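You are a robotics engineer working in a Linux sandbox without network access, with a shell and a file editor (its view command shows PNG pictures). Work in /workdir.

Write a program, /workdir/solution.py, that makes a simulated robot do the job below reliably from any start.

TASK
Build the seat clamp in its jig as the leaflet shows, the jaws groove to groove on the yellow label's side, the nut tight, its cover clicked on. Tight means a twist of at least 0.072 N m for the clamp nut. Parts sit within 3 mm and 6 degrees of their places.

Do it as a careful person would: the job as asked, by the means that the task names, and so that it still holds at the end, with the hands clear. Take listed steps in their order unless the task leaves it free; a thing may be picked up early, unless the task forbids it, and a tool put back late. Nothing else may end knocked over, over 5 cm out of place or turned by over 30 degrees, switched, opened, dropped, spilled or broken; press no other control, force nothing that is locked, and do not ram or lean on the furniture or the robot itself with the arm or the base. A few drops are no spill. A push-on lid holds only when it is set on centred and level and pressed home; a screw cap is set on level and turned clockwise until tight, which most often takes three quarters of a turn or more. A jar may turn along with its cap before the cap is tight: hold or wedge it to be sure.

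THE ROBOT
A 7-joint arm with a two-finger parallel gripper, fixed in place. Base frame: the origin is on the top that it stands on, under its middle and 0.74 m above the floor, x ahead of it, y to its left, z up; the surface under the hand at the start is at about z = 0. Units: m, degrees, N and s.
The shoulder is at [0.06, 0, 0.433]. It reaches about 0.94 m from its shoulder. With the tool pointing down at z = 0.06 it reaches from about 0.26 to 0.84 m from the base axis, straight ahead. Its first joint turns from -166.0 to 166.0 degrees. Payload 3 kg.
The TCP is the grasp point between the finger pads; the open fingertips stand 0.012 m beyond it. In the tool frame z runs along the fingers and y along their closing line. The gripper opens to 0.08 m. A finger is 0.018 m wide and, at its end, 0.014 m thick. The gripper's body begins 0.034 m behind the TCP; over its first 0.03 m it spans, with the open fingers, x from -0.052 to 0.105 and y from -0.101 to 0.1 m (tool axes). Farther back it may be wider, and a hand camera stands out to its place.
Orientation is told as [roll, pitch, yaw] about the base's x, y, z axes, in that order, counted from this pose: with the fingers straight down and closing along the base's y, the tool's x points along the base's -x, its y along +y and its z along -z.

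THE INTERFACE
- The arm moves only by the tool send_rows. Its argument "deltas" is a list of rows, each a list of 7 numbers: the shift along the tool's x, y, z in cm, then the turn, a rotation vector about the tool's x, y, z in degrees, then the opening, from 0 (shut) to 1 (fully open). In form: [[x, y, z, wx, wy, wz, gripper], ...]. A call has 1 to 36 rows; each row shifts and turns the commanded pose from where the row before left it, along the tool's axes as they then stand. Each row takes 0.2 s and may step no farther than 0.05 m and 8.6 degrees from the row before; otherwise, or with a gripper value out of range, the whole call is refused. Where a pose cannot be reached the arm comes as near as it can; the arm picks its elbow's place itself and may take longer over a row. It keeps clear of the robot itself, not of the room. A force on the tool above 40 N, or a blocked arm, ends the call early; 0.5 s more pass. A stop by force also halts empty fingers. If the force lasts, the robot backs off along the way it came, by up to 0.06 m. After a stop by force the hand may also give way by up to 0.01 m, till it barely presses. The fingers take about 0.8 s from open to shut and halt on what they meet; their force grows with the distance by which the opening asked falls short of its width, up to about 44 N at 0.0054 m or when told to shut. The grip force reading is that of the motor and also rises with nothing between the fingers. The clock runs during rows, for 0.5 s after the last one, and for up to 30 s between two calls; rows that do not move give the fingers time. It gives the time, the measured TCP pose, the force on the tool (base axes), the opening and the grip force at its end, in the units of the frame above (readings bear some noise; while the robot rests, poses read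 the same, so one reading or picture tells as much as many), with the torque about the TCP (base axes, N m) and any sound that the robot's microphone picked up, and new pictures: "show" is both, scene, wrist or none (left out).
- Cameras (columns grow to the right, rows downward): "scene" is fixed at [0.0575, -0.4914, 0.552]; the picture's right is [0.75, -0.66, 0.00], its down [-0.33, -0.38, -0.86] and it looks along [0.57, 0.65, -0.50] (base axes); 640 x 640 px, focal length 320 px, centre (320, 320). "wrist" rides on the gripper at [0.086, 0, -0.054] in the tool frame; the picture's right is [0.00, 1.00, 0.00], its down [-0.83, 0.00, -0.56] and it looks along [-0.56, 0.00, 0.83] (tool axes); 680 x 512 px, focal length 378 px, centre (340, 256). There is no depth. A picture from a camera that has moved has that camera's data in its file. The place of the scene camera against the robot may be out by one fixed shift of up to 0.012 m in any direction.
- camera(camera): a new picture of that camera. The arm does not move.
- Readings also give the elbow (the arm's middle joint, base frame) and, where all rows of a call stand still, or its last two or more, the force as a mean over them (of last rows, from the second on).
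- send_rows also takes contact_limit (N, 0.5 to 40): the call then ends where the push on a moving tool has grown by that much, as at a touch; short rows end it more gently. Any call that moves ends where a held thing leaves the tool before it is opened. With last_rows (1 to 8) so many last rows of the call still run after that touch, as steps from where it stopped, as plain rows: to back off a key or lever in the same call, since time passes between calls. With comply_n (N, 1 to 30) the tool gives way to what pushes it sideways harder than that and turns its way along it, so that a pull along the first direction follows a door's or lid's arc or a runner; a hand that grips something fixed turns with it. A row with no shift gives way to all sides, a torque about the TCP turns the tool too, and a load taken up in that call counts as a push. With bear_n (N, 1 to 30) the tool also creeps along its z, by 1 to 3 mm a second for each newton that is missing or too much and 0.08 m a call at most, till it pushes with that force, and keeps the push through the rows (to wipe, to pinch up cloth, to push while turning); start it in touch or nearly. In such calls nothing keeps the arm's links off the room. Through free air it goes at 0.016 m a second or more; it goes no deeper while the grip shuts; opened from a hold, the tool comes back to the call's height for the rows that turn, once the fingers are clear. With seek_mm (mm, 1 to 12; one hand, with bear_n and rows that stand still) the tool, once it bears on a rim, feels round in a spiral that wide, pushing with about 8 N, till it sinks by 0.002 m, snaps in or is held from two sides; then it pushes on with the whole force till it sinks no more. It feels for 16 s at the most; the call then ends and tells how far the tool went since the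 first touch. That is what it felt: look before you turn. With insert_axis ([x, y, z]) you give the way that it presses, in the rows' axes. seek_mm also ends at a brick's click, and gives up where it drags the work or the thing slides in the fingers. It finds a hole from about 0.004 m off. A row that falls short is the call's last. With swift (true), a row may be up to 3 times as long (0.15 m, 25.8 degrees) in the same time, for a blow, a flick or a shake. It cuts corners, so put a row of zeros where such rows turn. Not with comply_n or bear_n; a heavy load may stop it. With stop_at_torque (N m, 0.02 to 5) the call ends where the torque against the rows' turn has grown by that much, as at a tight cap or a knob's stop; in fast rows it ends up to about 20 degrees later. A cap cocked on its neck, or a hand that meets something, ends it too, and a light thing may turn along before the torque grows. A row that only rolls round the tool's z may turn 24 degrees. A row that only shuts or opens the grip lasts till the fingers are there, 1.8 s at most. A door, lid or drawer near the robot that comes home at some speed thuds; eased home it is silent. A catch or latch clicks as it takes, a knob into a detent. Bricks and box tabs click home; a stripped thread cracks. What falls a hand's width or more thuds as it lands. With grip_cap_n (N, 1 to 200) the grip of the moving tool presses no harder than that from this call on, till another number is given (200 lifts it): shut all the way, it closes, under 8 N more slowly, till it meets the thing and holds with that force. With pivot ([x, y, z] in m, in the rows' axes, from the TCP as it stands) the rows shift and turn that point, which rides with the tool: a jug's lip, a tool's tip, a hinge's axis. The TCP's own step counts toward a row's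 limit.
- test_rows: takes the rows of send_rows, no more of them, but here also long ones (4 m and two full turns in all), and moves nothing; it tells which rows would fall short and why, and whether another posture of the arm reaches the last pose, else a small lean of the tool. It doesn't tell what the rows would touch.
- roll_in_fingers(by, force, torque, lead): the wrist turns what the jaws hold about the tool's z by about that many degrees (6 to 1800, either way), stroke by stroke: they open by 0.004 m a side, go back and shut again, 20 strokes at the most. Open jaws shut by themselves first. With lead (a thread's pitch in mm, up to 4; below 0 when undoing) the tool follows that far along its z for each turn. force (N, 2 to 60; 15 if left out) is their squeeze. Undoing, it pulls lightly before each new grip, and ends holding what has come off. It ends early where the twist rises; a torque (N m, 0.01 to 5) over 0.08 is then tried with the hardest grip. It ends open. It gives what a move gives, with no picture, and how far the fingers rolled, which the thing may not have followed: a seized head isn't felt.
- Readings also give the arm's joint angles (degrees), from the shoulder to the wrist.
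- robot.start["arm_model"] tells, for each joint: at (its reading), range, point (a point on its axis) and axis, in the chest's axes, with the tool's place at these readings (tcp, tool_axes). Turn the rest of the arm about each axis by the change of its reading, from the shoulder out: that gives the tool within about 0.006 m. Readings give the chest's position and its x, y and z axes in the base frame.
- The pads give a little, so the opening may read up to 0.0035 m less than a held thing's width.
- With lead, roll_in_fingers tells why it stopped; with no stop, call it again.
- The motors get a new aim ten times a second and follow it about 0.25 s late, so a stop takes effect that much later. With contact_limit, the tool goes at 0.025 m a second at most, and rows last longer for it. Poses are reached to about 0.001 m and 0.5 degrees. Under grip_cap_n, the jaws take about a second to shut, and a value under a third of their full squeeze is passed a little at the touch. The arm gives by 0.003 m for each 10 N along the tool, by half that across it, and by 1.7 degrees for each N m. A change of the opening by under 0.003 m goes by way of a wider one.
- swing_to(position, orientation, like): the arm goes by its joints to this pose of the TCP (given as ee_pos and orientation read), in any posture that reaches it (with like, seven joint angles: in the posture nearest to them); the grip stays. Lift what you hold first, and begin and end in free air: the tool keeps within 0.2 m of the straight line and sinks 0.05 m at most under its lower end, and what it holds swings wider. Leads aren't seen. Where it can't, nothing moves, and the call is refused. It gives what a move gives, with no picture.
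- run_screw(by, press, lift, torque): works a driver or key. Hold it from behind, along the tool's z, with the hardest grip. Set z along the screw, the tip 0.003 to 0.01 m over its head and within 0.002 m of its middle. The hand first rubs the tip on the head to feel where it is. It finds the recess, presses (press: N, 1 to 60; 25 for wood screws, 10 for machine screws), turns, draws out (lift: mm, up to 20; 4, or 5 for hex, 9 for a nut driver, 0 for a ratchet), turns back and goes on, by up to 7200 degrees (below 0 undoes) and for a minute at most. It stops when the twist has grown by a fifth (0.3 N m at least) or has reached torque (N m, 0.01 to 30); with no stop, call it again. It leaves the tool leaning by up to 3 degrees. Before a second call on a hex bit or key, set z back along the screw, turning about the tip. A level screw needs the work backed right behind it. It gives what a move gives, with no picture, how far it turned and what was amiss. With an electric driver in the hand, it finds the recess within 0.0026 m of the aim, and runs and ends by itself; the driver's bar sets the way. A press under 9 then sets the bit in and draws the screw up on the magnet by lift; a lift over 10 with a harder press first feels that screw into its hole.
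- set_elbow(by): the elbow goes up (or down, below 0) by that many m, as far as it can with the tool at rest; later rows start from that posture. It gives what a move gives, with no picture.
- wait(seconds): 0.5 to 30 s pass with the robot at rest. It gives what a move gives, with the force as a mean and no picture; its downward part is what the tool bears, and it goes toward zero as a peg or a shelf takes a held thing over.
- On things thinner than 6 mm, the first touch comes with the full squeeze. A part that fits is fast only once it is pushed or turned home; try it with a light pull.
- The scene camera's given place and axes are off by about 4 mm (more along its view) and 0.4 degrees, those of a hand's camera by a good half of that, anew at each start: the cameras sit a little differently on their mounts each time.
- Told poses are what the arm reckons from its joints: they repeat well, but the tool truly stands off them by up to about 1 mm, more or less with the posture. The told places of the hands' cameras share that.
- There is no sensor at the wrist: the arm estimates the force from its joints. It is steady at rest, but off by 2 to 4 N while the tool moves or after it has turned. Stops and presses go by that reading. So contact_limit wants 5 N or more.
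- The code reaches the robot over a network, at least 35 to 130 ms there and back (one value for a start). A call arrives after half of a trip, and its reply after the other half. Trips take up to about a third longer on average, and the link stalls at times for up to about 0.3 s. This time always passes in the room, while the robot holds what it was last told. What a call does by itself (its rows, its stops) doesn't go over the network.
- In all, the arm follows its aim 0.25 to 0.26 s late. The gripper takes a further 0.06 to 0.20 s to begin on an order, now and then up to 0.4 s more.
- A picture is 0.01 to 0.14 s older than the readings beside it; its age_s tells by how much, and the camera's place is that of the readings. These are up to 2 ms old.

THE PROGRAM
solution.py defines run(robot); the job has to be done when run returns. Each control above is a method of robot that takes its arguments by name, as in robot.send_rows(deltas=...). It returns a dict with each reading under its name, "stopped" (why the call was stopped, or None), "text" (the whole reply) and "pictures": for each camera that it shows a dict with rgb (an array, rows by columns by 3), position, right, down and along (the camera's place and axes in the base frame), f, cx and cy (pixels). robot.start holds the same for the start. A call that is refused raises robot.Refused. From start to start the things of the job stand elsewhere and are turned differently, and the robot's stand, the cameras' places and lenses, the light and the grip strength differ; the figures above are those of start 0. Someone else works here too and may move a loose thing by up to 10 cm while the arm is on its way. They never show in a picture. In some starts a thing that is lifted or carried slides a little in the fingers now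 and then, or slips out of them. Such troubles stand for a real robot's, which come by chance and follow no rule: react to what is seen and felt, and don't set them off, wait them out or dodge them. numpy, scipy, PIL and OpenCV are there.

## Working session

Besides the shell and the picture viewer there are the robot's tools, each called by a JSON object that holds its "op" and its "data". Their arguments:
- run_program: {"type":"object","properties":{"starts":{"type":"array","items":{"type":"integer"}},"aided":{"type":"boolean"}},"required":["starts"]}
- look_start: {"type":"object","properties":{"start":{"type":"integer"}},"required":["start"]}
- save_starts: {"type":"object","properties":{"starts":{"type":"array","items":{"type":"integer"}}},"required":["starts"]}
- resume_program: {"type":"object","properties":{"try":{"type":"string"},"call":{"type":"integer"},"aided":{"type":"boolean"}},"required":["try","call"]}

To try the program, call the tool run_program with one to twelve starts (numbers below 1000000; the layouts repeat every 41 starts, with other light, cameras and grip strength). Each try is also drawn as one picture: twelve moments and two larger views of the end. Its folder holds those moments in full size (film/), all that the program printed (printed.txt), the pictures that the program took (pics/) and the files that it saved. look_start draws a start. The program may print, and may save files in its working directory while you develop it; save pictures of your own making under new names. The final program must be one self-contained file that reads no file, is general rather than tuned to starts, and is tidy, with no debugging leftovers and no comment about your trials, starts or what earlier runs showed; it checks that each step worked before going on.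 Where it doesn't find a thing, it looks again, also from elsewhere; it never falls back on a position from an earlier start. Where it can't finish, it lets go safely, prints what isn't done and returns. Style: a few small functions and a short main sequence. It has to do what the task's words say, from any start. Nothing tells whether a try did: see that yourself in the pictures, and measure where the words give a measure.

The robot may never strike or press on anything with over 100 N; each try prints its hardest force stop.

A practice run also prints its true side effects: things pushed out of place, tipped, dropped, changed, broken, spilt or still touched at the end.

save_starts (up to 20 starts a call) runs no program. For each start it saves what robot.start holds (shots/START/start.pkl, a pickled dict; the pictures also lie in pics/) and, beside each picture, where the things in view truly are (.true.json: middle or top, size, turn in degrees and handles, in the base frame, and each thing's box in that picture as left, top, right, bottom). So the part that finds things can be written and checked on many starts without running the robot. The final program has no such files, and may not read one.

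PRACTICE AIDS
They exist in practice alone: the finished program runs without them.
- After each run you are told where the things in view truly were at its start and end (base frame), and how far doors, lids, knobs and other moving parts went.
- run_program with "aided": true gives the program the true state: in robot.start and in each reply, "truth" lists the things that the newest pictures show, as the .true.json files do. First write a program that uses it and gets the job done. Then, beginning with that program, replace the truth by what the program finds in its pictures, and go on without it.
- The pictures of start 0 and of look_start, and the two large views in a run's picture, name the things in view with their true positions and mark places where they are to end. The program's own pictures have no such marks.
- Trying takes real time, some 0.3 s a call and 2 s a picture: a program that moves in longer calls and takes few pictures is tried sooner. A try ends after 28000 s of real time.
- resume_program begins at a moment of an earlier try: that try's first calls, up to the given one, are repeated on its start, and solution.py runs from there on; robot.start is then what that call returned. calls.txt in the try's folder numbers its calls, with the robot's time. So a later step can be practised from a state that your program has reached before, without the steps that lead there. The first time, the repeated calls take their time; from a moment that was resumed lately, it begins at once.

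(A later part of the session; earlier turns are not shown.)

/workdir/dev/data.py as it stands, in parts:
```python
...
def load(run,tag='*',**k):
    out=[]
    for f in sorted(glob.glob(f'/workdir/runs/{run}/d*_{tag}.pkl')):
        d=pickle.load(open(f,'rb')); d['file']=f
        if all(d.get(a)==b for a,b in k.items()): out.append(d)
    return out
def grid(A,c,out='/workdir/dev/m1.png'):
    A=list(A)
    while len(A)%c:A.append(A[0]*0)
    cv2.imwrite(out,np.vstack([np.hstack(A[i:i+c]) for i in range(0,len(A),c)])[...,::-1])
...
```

View /workdir/dev/m1.png

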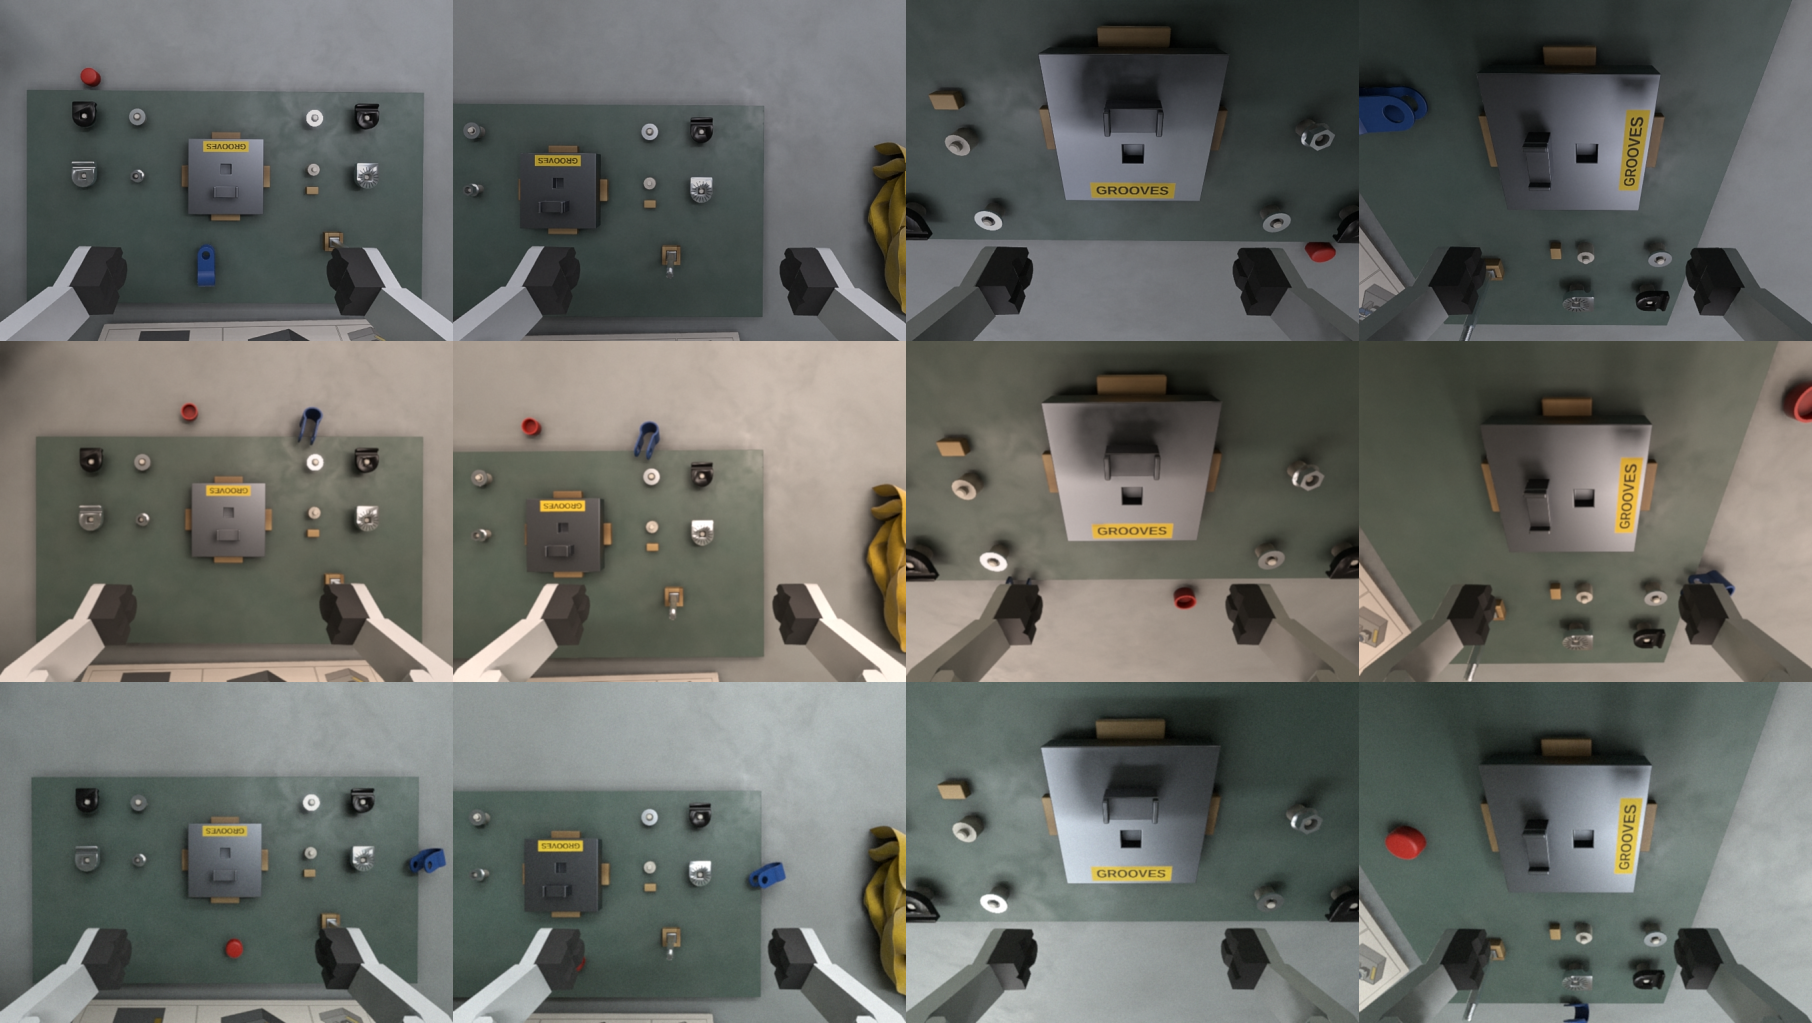

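```bash
cd /workdir && ls && ls dev runs && cat dev/base.py && cat dev/t8.py
```

```text
dev
pics
runs
shots
solution.py
start0
dev:
base.py
cm.py
coarse.py
d1.py
data.py
lay.py
m1.png
m2.png
mont.py
t1.py
t2.py
t3.py
t4.py
t5.py
t6.py
t7.py
t8.py
truth.py

runs:
003_start3
004_start3
005_start3
006_start3
007_start3
008_start3
009_start3
010_start1
010_start20
011_start3
012_start3
013_start3
014_start0
014_start1
014_start19
014_start27
014_start34
014_start5
014_start6
014_start9
import numpy as np, cv2, json
from scipy.spatial.transform import Rotation as Rot
np.set_printoptions(precision=2,suppress=True,linewidth=200)
R0=np.diag([-1.,1,-1])
def Rz(d): return Rot.from_euler('z',d,degrees=True).as_matrix()
def Ry(d): return Rot.from_euler('y',d,degrees=True).as_matrix()
def Rx(d): return Rot.from_euler('x',d,degrees=True).as_matrix()
CAMP=np.array([0.086,0,-0.054]); CAMA=np.array([-0.56,0,0.8285])
class Arm:
    def __init__(s,robot):
        s.r=robot; s.last=robot.start; s.g=min(1,robot.start['width']/0.08); s.cp=s.p; s.cR=s.R
        if robot.start['grip_force']>3: s.g=0
    def note(s,r):
        if 'ee_pos' in r: s.last=r
        for k in r:
            if not k.startswith('stopped') and k not in ('stopped','text','t','ee_pos','orientation','force','mean force','wrist_torque','width','grip_force','joint angles','elbow','chest position','chest axes','truth','pictures','taken',"joints allow a turn about the tool's z of"): print('   ##',k,r[k])
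        if any(k.startswith('out of') for k in r): raise Exception('short')
        return r
    def sync(s): s.cp=s.p; s.cR=s.R
    @property
    def p(s): return np.array(s.last['ee_pos'])
    @property
    def R(s): return Rot.from_euler('xyz',s.last['orientation'],degrees=True).as_matrix()@R0
    def rows(s,p,R=None,step=0.04,turn=8):
        p=np.array(p,float); R=s.cR if R is None else R
        p0=s.cp; Rs=s.cR
        rv=Rot.from_matrix(Rs.T@R).as_rotvec()
        n=int(max(1,np.ceil(np.linalg.norm(p-p0)/step),np.ceil(np.degrees(np.linalg.norm(rv))/turn)))
        out=[]
        for i in range(n):
            Ri=Rs@Rot.from_rotvec(rv*i/n).as_matrix()
            out.append([*(Ri.T@(p-p0)/n*100),*np.degrees(rv/n),s.g])
        s.cp=p; s.cR=R
        return [[float(v) for v in r] for r in out]
    def move(s,p,R=None,step=0.04,turn=8,rest=0,**k):
        p0=s.cp
        rows=s.rows(p,R,step,turn)+[[0,0,0,0,0,0,s.g]]*rest
        for i in range(0,len(rows),36):
            r=s.note(s.r.send_rows(deltas=rows[i:i+36],**k))
            if r['stopped']:
                print('   STOP',r['stopped'][:70])
                d=s.cp-p0; d/=np.linalg.norm(d)+1e-12; s.cp=p0+d*(d@(s.p-p0))
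                break
        return r
    def grip(s,w,**k):
        s.g=w/0.08
        return s.note(s.r.send_rows(deltas=[[0,0,0,0,0,0,s.g]],**k))
    def look(s,target,R,dist,off=(0,0,0)):
        p=np.array(target)-R@(CAMP+dist*CAMA+np.array(off))
        s.move(p,R)
        return s.r.camera(camera='wrist')
    def pr(s,k):
        r=s.last; print(k,r['t'],'p',s.p*1000,'err',(s.p-s.cp)*1000,np.degrees(Rot.from_matrix(s.R@s.cR.T).as_rotvec()),'F',r['force'],'w',r['width'],r['grip_force'])
    def travel(s,p,R):
        az=lambda q:np.degrees(np.arctan2(q[1],q[0]-0.06))
        yaw=lambda M:np.degrees(np.arctan2(-M[0,1],M[1,1]))
        d=(yaw(R)-yaw(s.cR)+180)%360-180
        j=s.last['joint angles'][6]+az(p)-az(s.cp)
        d=min((d,d+360,d-360),key=lambda t:abs(j-t+45))
        if abs(d)>150: s.move((s.cp+p)/2,Rz(d/2)@s.cR)
        return s.move(p,R)
def run(robot):
    a=Arm(robot)
    B=Rz(-90); O=np.array([0.255,0.5,0])
    W=lambda x,y,z: O+B@np.array([x,y,z])
    RT=B@Rz(90)@R0
    def shot(k,names):
        r=robot.camera(camera='wrist'); cv2.imwrite(f'c_{k}.png',r['pictures']['wrist']['rgb'][::-1,::-1,::-1])
        if k[0] not in 'nc': return
        a.pr(k)
        for t in r['truth']:
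            if t['name'] in names and np.linalg.norm(np.array(t['centre'][:2])-a.p[:2])<0.04: print('      ',t['name'],t['centre'],t['yaw'],t['tilt'],t['foot_top_z'])
        return r
    def pick(k,name,p,w,R=RT,H=0.15):
        a.g=(w+0.014)/0.08
        a.move([*a.cp[:2],H]); a.travel([*p[:2],H],R); a.move(p+[0,0,0.02]); a.move(p,step=0.01,rest=1)
        a.grip(0); a.move(p+[0,0,0.015],step=0.005); shot(k+'0',[name]); a.move([*p[:2],H])
    def put(k,name,z0,z1,w,off=(0,0),H=0.15,R=RT):
        a.travel(W(off[0],-0.04+off[1],H),R); a.move(W(off[0],-0.04+off[1],z0),step=0.015,rest=1)
        if k=='band': shot(k+'1',[name])
        a.move(W(off[0],-0.04+off[1],z1),step=0.004,contact_limit=6); shot(k+'2',[name])
        if w: a.grip(w+0.008); a.move([*a.cp[:2],0.125]); shot(k+'3',[name])
    pick('bolt','square bolt',W(-0.15,0.06,0.066),0.01); put('bolt','square bolt',0.092,0.076,0.01)
    pick('w1','washer',W(-0.12,-0.11,0.034),0.022); put('w1','washer',0.116,0.072,0.022)
    pick('b1','black jaw',W(-0.19,-0.11,0.036),0.03); put('b1','black jaw',0.118,0.072,0.03)
    pick('s1','silver jaw',W(-0.19,-0.03,0.036),0.03); put('s1','silver jaw',0.118,0.072,0.03)
    Rb=Rz(127)@Rx(5); c=np.array([0.082,0.39,0.012])
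    pick('band','post band',c+Rb@[0,0.006,0.017],0.022,Rb@Rz(90)@R0,H=0.16); put('band','post band',0.132,0.077,0.022,off=(0,0.0215),H=0.16)
    pick('s2','silver jaw',W(0.19,-0.03,0.036),0.03); put('s2','silver jaw',0.118,0.08,0.03)
    pick('b2','black jaw',W(0.19,-0.1118,0.036),0.033,Rz(270)@RT); put('b2','black jaw',0.118,0.088,0.033,off=(0,-0.0018),R=Rz(270)@RT)
    pick('w2','washer',W(0.12,-0.11,0.034),0.022); put('w2','washer',0.116,0.098,0.022)
    pick('n','clamp nut',W(0.12,-0.03,0.039),0.013); put('n','clamp nut',0.12,0.104,0)
    ALL=['clamp nut','square bolt','washer','black jaw','silver jaw','post band','nut cover']
    for i in range(3):
        r=a.note(robot.roll_in_fingers(by=1800,force=15,torque=0.08,lead=1.25)); print(r['stopped'],r['wrist_torque'],r['joint angles']); a.sync()
        shot(f'n{i}',ALL if r['stopped'] else ['clamp nut'])
        if r['stopped']: break
    pick('c','nut cover',np.array([0.393,0.461,0.029]),0.024); put('c','nut cover',0.122,0.10,0)
    pass
    a.grip(0.034); a.move(a.cp+[0,0,0.02]); shot('c5',ALL)
```

```bash
cd /workdir && cat dev/d1.py && cat dev/coarse.py && cat dev/truth.py && cat dev/data.py
```

```text
import pickle,time
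def run(robot):
    a=Arm(robot); rng=np.random.default_rng(int(abs(a.p[0])*1e4)); T0=time.time()
    th=robot.start['truth']; b=[t for t in th if t['name']=='square bolt'][0]
    B=Rz(b['yaw']); O=np.array([*b['centre'][:2],0])-B@[-0.15,0.10,0]
    W=lambda x,y,z: O+B@np.array([x,y,z])
    RT=B@Rz(90)@R0
    n=[0]; seen={}
    def shot(tag,**k):
        r=robot.camera(camera='wrist'); n[0]+=1
        for t in r['truth']: seen[t['name']]=t
        pickle.dump(dict(tag=tag,pic=r['pictures']['wrist'],p=a.p,R=a.R,width=a.last['width'],truth=r['truth'],O=O,B=B,joints=a.last['joint angles'],**k),open(f'd{n[0]:03d}_{tag}.pkl','wb'))
        return r['truth']
    def cam(target,R,dist): a.travel(np.array(target)-R@(CAMP+dist*CAMA),R); a.move(a.cp)
    def near(tr,name): return min([t for t in tr if t['name']==name] or [None],key=lambda t:t and np.linalg.norm(t['centre']-a.p))
    RD=RT@Ry(34)
    a.move(W(0,-0.02,a.p[2]))
    cam(W(0,0,0.012),RD,0.36); shot('over')
    for x in (-0.16,0.16):
        cam(W(x,-0.02,0.012),RD,0.36); shot('survey')
    for dy in (0,90,180,270)[::-1]:
        try: a.travel(W(0,0,0.125),Rz(dy)@RT)
        except Exception: a.sync()
        a.move(a.cp); shot('cal')
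    for name in ('post band','nut cover'):
        try:
            c=np.array(seen[name]['centre'])
            for dy in (0,50):
                cam(c,Rz(dy)@RT@Ry(10),0.21); shot('close',name=name)
        except Exception as e: print('close failed',name,e); a.sync()
    def pick(k,name,p,w,R=RT,H=0.14,spread=1):
        off=rng.uniform(-1,1,3)*[0.003,0,0.002]*spread; tilt=rng.uniform(-7,7)*spread
        a.g=(w+0.014)/0.08
        a.move([*a.cp[:2],max(H,a.cp[2])]); a.travel([*p[:2],H],R)
        q=p+R@off; R=R@Ry(tilt)
        a.move(q+[0,0,0.028],R,rest=1); shot('pre',name=name,key=k)
        a.move(q,step=0.01,rest=1); a.grip(0); t0=near(shot('grip',name=name,key=k),name); rel=a.R.T@(t0['centre']-a.p)
        a.move(q+[0,0,0.015],step=0.005); a.move([*p[:2],H])
        return off,tilt,rel
    def put(k,name,g,z0,z1,w,xy=(0,0),H=0.14,R=RT):
        off=R@g[0]; R=R@Ry(g[1])
        a.travel(W(*xy,H)+off,R); a.move(W(*xy,z0)+off,step=0.015,rest=1); t=near(shot('hand',name=name,key=k),name)
        if a.last['width']<w-0.004: print('LOST',k,t); raise Exception('lost')
        sl=a.R.T@(t['centre']-a.p)-g[2]; print(k,'t',a.last['t'],round(time.time()-T0),'slide',sl*1000,'tilt',t['tilt'],'grip',a.last['grip_force'])
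        if np.linalg.norm(sl)>0.0015: off=off-R@sl; a.move(W(*xy,z0)+off)
        a.move(W(*xy,z1)+off,step=0.005,contact_limit=6); shot('in',name=name,key=k)
        a.grip(w+0.008); a.move([*a.cp[:2],0.125],rest=1); shot('after',name=name,key=k)
    def job(k,name,xy,z,w,z0,z1,spread=1):
        R=RT;o=(0,0);p=W(*xy,z)
        if 'jaw' in name and p[0]<0.25 and 0<p[1]<0.33: R=Rz(270)@RT;w=0.033;o=(0,-0.0018);p=W(xy[0],xy[1]-0.0018,z)
        put(k,name,pick(k,name,p,w,R,spread=spread),z0,z1,w,o,R=R)
    def band():
        t=seen['post band']; c=np.array(t['centre']); q=B.T@(c-O)
        if t['tilt']>8 or q[1]>0.14: return
        cam(c,RT,0.21); shot('close',name='post band'); t=seen['post band']; c=np.array(t['centre'])
        Rb=Rz(t['yaw'])@Rx(5)
        put('band','post band',pick('band','post band',c+Rb@[0,0.006,0.017],0.022,Rb@Rz(90)@R0,H=0.16,spread=0.6),0.136,0.077,0.022,(0,0.0215),H=0.16)
    def cover():
        t=seen['nut cover']; c=np.array(t['centre'])
        cam(c,RT,0.21); shot('close',name='nut cover'); t=seen['nut cover']; c=np.array(t['centre'])
        put('cover','nut cover',pick('cover','nut cover',c+[0,0,0.011],0.024,spread=0.6),0.126,0.10,0.024)
    for f in (lambda:job('bolt','square bolt',(-0.15,0.10),0.062,0.008,0.092,0.072,0.5),
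              lambda:job('w1','washer',(-0.12,-0.07),0.033,0.022,0.116,0.072),
              lambda:job('b1','black jaw',(-0.19,-0.07),0.035,0.03,0.118,0.072),
              lambda:job('s1','silver jaw',(-0.19,0.01),0.035,0.03,0.118,0.072),band,
              lambda:job('s2','silver jaw',(0.19,0.01),0.035,0.03,0.118,0.08),
              lambda:job('b2','black jaw',(0.19,-0.07),0.035,0.03,0.118,0.088),
              lambda:job('w2','washer',(0.12,-0.07),0.033,0.022,0.116,0.098),
              lambda:job('nut','clamp nut',(0.12,0.01),0.0395,0.013,0.12,0.104,0.5),cover):
        try: f()
        except Exception as e:
            print('FAILED',repr(e)); a.sync(); a.move(a.cp+[0,0,0.03])
import sys; sys.path.insert(0,'dev')
from truth import *
from scipy.spatial.transform import Rotation as Rot
def project(pic,P):
    q=(P-pic['position'])@np.array([pic['right'],pic['down'],pic['along']]).T
    return q[...,:2]/np.maximum(q[...,2:],1e-3)*pic['f']+[pic['cx'],pic['cy']]
def back(pic,uv,z):
    d=np.c_[(uv-[pic['cx'],pic['cy']])/pic['f'],np.ones(len(uv))]@np.array([pic['right'],pic['down'],pic['along']])
    return pic['position']+d*((z-pic['position'][2])/np.minimum(d[:,2:],-1e-3))
def samp(m,uv): return cv2.remap(m,uv[...,0].astype('f'),uv[...,1].astype('f'),cv2.INTER_LINEAR)
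def find(pics):
    x,y=np.meshgrid(np.arange(-0.33,0.331,0.02),np.arange(-0.16,0.221,0.02)); x=x.ravel();y=y.ravel()
    inside=(abs(x)<0.28)&(abs(y-0.04)<0.15)&~((abs(x)<0.055)&(abs(y-0.01)<0.055))
    w=np.where(inside,1/inside.sum(),-1/(~inside).sum())
    yaws=np.arange(0,360,2); Rs=Rot.from_euler('z',yaws[:,None],degrees=True).as_matrix()
    L=np.array([0,-0.03,0.034])
    grid=(np.c_[x,y,x*0+0.012]-L)@Rs.transpose(0,2,1)
    out=[]
    for pic in pics:
        r,g,b=np.log(cv2.GaussianBlur(pic['rgb'].astype('f'),(0,0),0.8)+8).transpose(2,0,1)
        gr=g-0.65*r-0.35*b
        green=np.clip((gr-0.04)/0.06,0,1)*(gr<0.45)
        yellow=(g-b>0.45)&(r-g<0.3)&(r-g>-0.1)
        n,lab,st,cen=cv2.connectedComponentsWithStats(cv2.morphologyEx(yellow.astype('u1'),cv2.MORPH_CLOSE,np.ones((3,3))))
        for k in range(1,n):
            if st[k,4]<5: continue
            c=back(pic,cen[k][None],0.034)[0]
            if np.hypot(*c[:2])>0.9: continue
            s=samp(green.astype('f'),project(pic,grid+c))@w
            j=s.argmax(); out.append((s[j],c-Rs[j]@L,yaws[j],np.mean((g-b)[lab==k]),st[k,4]))
    return sorted(out,key=lambda t:-t[0])
for i in range(40):
    s=pickle.load(open(f'shots/{i}/start.pkl','rb')); p,yaw=board_truth(start_truth(i))
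    o=find([s['pictures']['scene']])
    print(i,' | '.join(f"{t[0]:.2f} d{np.linalg.norm(t[1][:2]-p)*1000:.0f} a{(t[2]-yaw+180)%360-180:.0f} y{t[3]:.2f} n{t[4]}" for t in o[:2]))
import json,numpy as np,glob,cv2,pickle
def board_truth(things):
    b=[t for t in things if t['name']=='square bolt'][0]; a=np.radians(b['yaw'])
    R=np.array([[np.cos(a),-np.sin(a)],[np.sin(a),np.cos(a)]])
    return np.array(b['centre'][:2])-R@[-0.15,0.10],b['yaw']
def start_truth(i): return json.load(open(f'/workdir/shots/{i}/pics/000_scene.true.json'))['things']
import pickle,glob,numpy as np,cv2
def load(run,tag='*',**k):
    out=[]
    for f in sorted(glob.glob(f'/workdir/runs/{run}/d*_{tag}.pkl')):
        d=pickle.load(open(f,'rb')); d['file']=f
        if all(d.get(a)==b for a,b in k.items()): out.append(d)
    return out
def grid(A,c,out='/workdir/dev/m1.png'):
    A=list(A)
    while len(A)%c:A.append(A[0]*0)
    cv2.imwrite(out,np.vstack([np.hstack(A[i:i+c]) for i in range(0,len(A),c)])[...,::-1])
def crop(im,uv,h,s):
    u,v=int(uv[0]),int(uv[1]); im=np.pad(im,((h,h),(h,h),(0,0)))
    u=min(max(u,0),679);v=min(max(v,0),511)
    return cv2.resize(im[v:v+2*h,u:u+2*h],None,fx=s,fy=s,interpolation=cv2.INTER_CUBIC)
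```

View /workdir/start0/pics/000_scene.png

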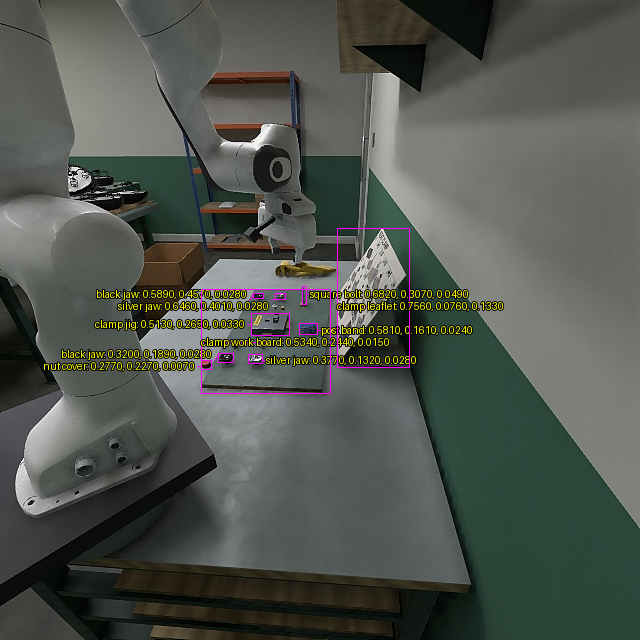

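```bash
cd /workdir && python -c "
import sys; sys.path.insert(0,'dev')
from data import *
D=load('014_start0')
print([(d['tag'],d.get('key')) for d in D])
grid([d['pic']['rgb'] for d in D[:4]],2)
print(D[0]['pic'].keys(), D[0]['truth'][:2])
"
```

```text
[('over', None), ('survey', None), ('survey', None), ('cal', None), ('cal', None), ('cal', None), ('cal', None), ('close', None), ('close', None), ('close', None), ('close', None), ('pre', 'bolt'), ('grip', 'bolt'), ('hand', 'bolt'), ('in', 'bolt'), ('after', 'bolt'), ('pre', 'w1'), ('grip', 'w1'), ('hand', 'w1'), ('in', 'w1'), ('after', 'w1'), ('pre', 'b1'), ('grip', 'b1'), ('hand', 'b1'), ('in', 'b1'), ('after', 'b1'), ('pre', 's1'), ('grip', 's1'), ('hand', 's1'), ('in', 's1'), ('after', 's1'), ('close', None), ('pre', 'band'), ('grip', 'band'), ('hand', 'band'), ('in', 'band'), ('after', 'band'), ('pre', 's2'), ('grip', 's2'), ('hand', 's2'), ('in', 's2'), ('after', 's2'), ('pre', 'b2'), ('grip', 'b2'), ('hand', 'b2'), ('in', 'b2'), ('after', 'b2'), ('pre', 'w2'), ('grip', 'w2'), ('hand', 'w2'), ('in', 'w2'), ('after', 'w2'), ('pre', 'nut'), ('grip', 'nut'), ('hand', 'nut'), ('in', 'nut'), ('after', 'nut'), ('close', None), ('pre', 'cover'), ('grip', 'cover'), ('hand', 'cover'), ('in', 'cover'), ('after', 'cover')]
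dict_keys(['position', 'right', 'down', 'along', 'f', 'cx', 'cy', 'age_s', 'rgb']) [{'name': 'square bolt', 'centre': [0.682, 0.307, 0.049], 'size': [0.013, 0.013, 0.074], 'yaw': -135.0, 'tilt': 0, 'foot_top_z': [0.012, 0.086]}, {'name': 'washer', 'centre': [0.541, 0.406, 0.025], 'size': [0.022, 0.021, 0.002], 'yaw': -135.0, 'tilt': 0, 'foot_top_z': [0.024, 0.026]}]
```

View /workdir/dev/m1.png

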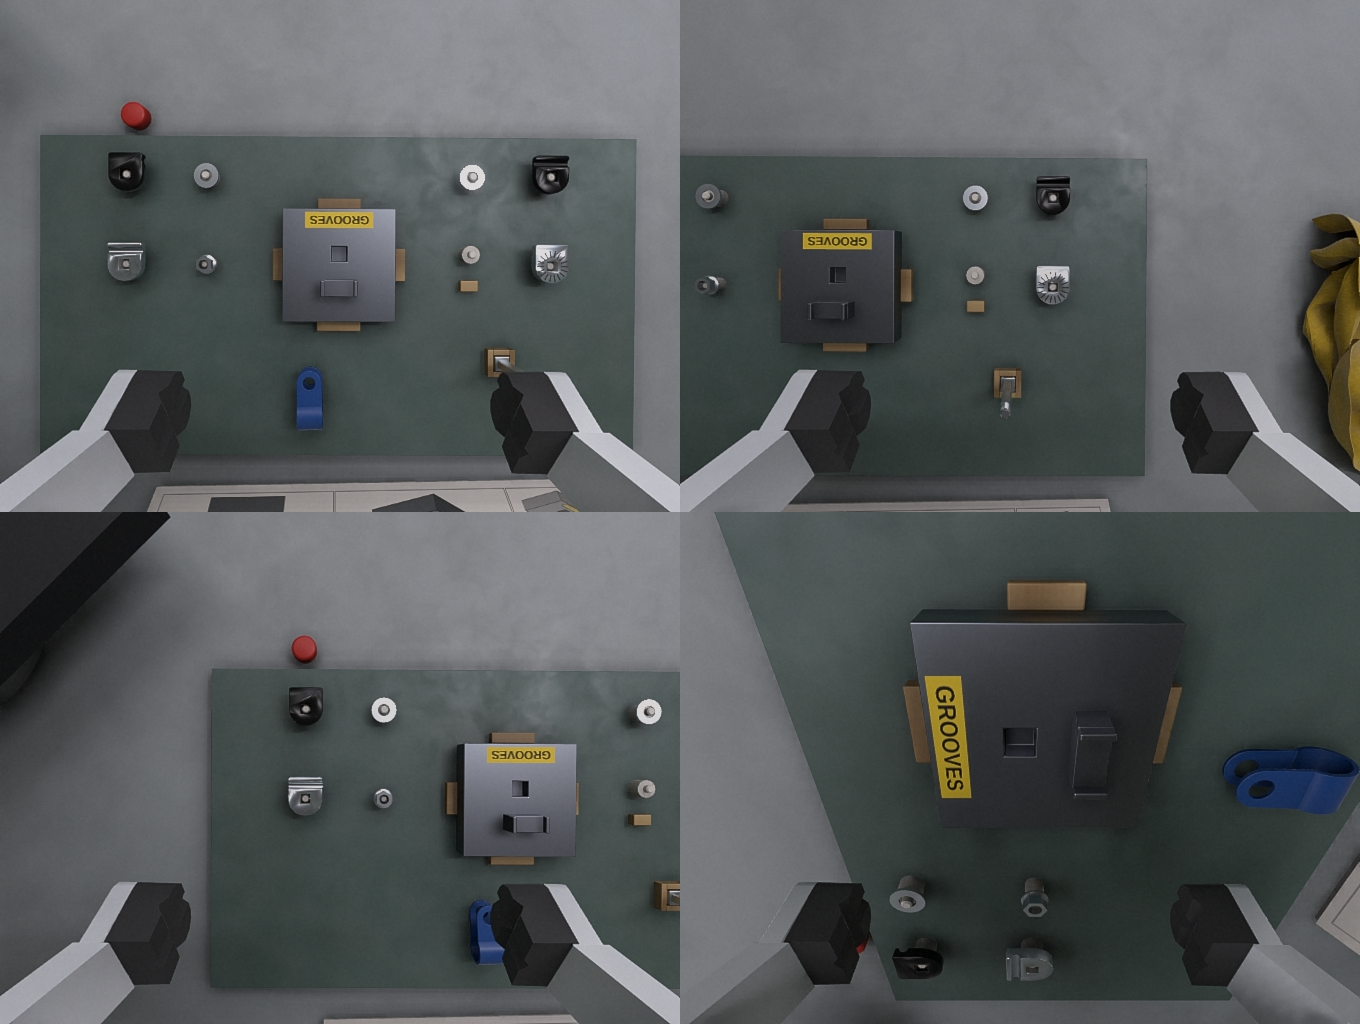

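```bash
cd /workdir && python -c "
import sys; sys.path.insert(0,'dev')
from data import *
D=load('014_start0','hand')+load('014_start0','pre')
ims=[cv2.resize(d['pic']['rgb'][262:512,215:465],None,fx=1.3,fy=1.3,interpolation=cv2.INTER_CUBIC) for d in D]
grid(ims,5)
"
```

```text
(no output)
```

View /workdir/dev/m1.png

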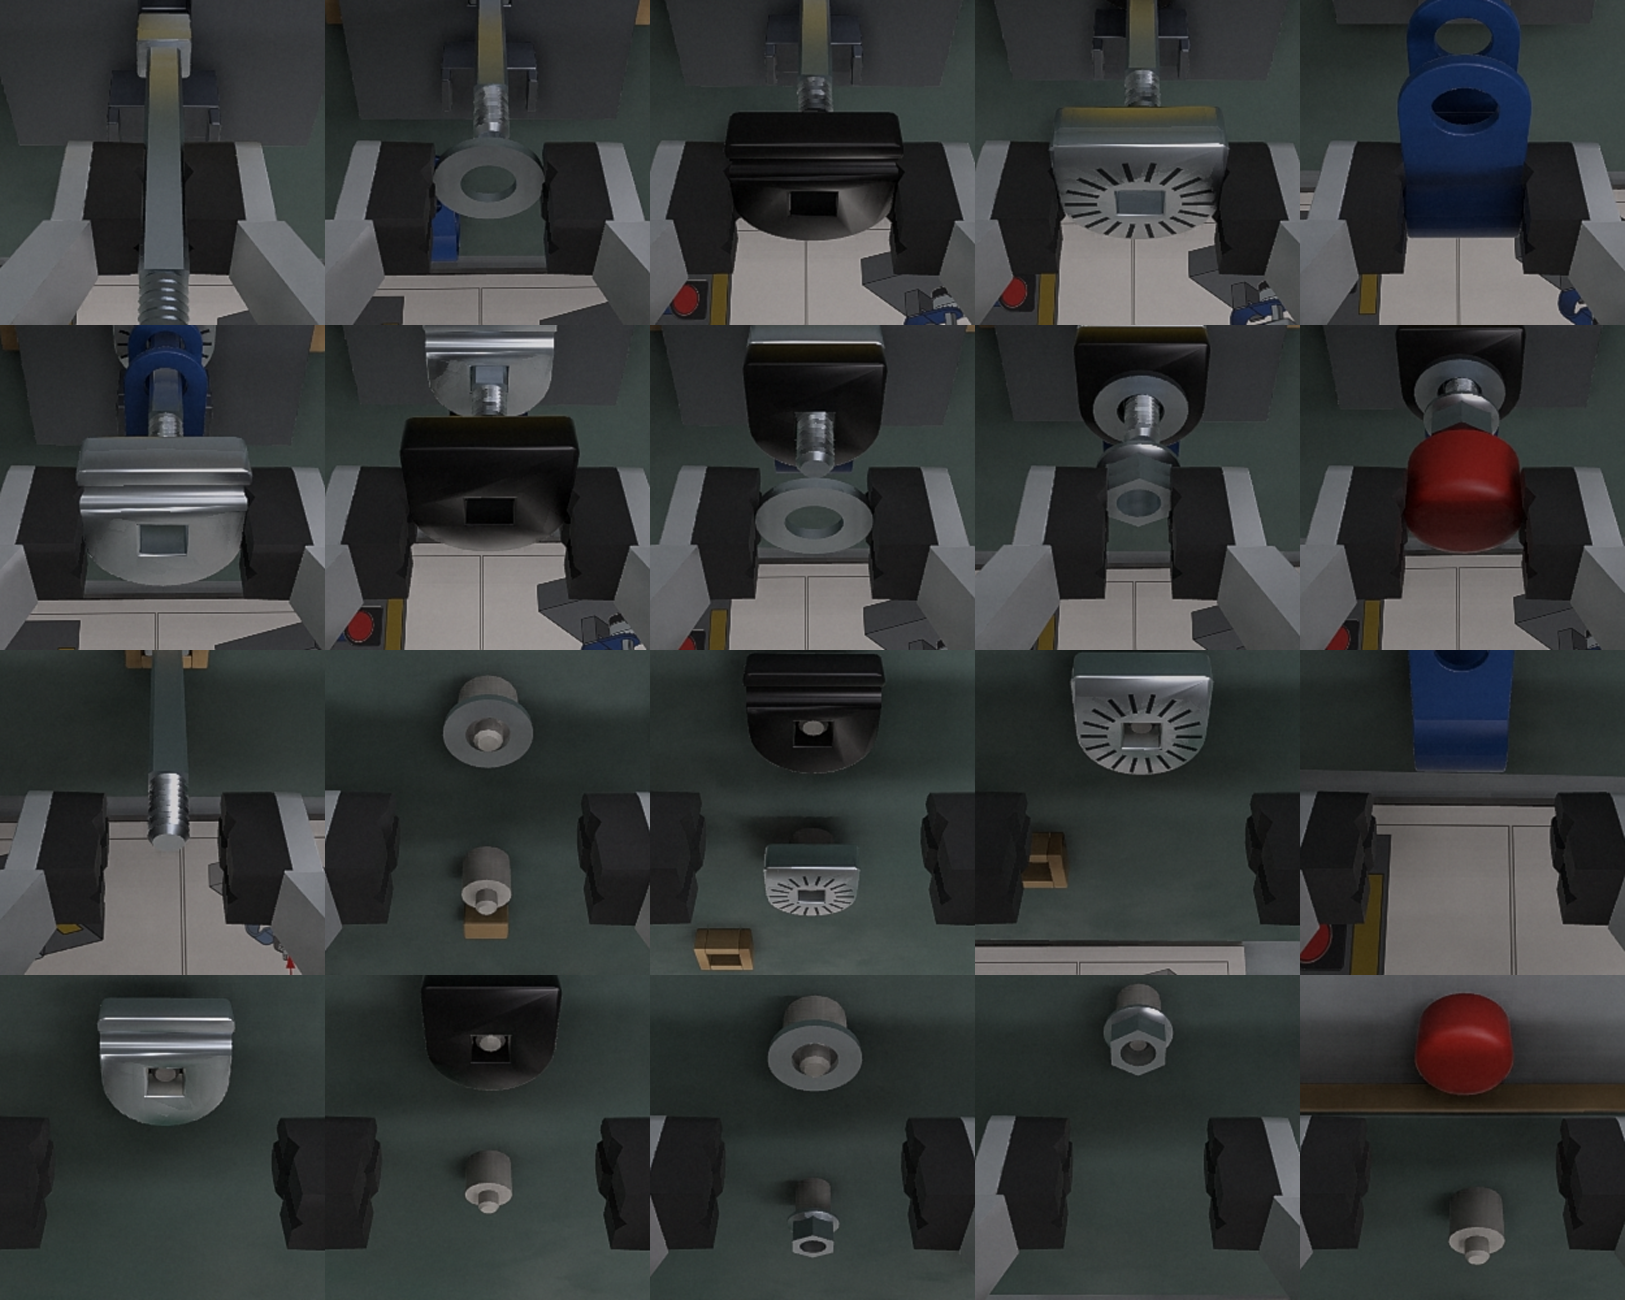

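```bash
cd /workdir && python -c "
import pickle,numpy as np,json
for i in (0,1,2,3,7,19):
    s=pickle.load(open(f'shots/{i}/start.pkl','rb')); print(i,s['chest position'],s['ee_pos'],s['orientation'],s['joint angles'])
print(s['arm_model']); print(s.keys())
print(set(tuple(np.round(pickle.load(open(f'shots/{i}/start.pkl','rb'))['chest position'],2)) for i in range(40)))
"; ls runs/004_start3; python -c "
import sys; sys.path.insert(0,'dev')
from data import *
D=load('014_start9','hand')
ims=[cv2.resize((255*(d['pic']['rgb'][300:480,250:430]/255.)**0.6).astype('u1'),None,fx=2.6,fy=2.6,interpolation=cv2.INTER_CUBIC)[::-1,::-1] for d in D if d['key'] not in('w2',)]
grid(ims,3)
"
```

```text
0 [0.0001, 0.0001, 0.433] [0.5203, 0.168, 0.2752] [0.0, 0.1, 0.0] [20.0, 4.5, 0.0, 138.9, 0.0, 36.7, 20.1]
1 [0.0, 0.0001, 0.4328] [0.1979, -0.3255, 0.3621] [0.0, 0.0, 0.0] [-66.9, -29.5, -0.2, 158.8, -0.1, 50.6, -67.0]
2 [-0.0002, -0.0001, 0.433] [0.2618, 0.4032, 0.325] [0.0, 0.0, -0.1] [60.0, -7.4, 3.5, 144.5, 0.7, 42.9, 63.0]
3 [0.0002, 0.0001, 0.4331] [0.2063, 0.4456, 0.3215] [-0.1, 0.0, 0.0] [69.5, -4.1, 2.3, 141.2, 0.2, 42.9, 71.6]
7 [0.0, 0.0, 0.433] [0.3323, 0.3533, 0.2693] [0.0, 0.0, 0.0] [51.7, -1.0, 0.7, 147.4, 0.0, 33.6, 52.4]
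19 [0.0001, -0.0003, 0.4329] [0.4845, 0.0091, 0.3153] [0.0, 0.2, 0.2] [0.4, -10.5, 0.9, 149.6, 0.3, 41.1, 0.8]
{'at': [0.38, -10.5, 0.87, 149.6, 0.27, 41.07, 0.83], 'range': [[-164.0, 164.0], [-99.0, 99.0], [-164.0, 164.0], [6.0, 174.0], [-164.0, 164.0], [-33.0, 179.0], [-209.0, 119.0]], 'point': [[0.06, 0.0, 0.0], [0.06, 0.0, 0.0], [0.0024, -0.0004, 0.3107], [0.0835, 0.0014, 0.3258], [0.3972, 0.0075, 0.0895], [0.3972, 0.0075, 0.0895], [0.4849, 0.0091, -0.0177]], 'axis': [[0.0, 0.0, 1.0], [-0.0067, 1.0, 0.0], [-0.1822, -0.0012, 0.9833], [-0.0216, 0.9998, -0.0028], [0.6546, 0.012, -0.7559], [-0.018, 0.9998, 0.0003], [-0.003, 0.0003, -1.0]], 'slides': [False, False, False, False, False, False, False], 'tcp': [0.4846, 0.0092, -0.1177], 'tool_axes': [[-1.0, -0.0035, 0.003], [-0.0035, 1.0, 0.0003], [-0.003, 0.0003, -1.0]]}
dict_keys(['stopped', 'text', 't', 'ee_pos', 'orientation', 'force', 'wrist_torque', 'width', 'grip_force', 'joint angles', 'elbow', 'chest position', 'chest axes', 'pictures', 'arm_model'])
{(np.float64(0.0), np.float64(0.0), np.float64(0.43))}
c_b1_a.png
c_b1_b.png
c_b2_a.png
c_b2_b.png
c_band_a.png
c_band_b.png
c_bolt_a.png
c_bolt_b.png
c_jig_a.png
c_jig_b.png
c_nut_a.png
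c_nut_b.png
c_s1_a.png
c_s1_b.png
c_s2_a.png
c_s2_b.png
c_w1_a.png
c_w1_b.png
c_w2_a.png
c_w2_b.png
c_x_a.png
c_x_b.png
calls.txt
film
film.png
pics
printed.txt
solution.py
```

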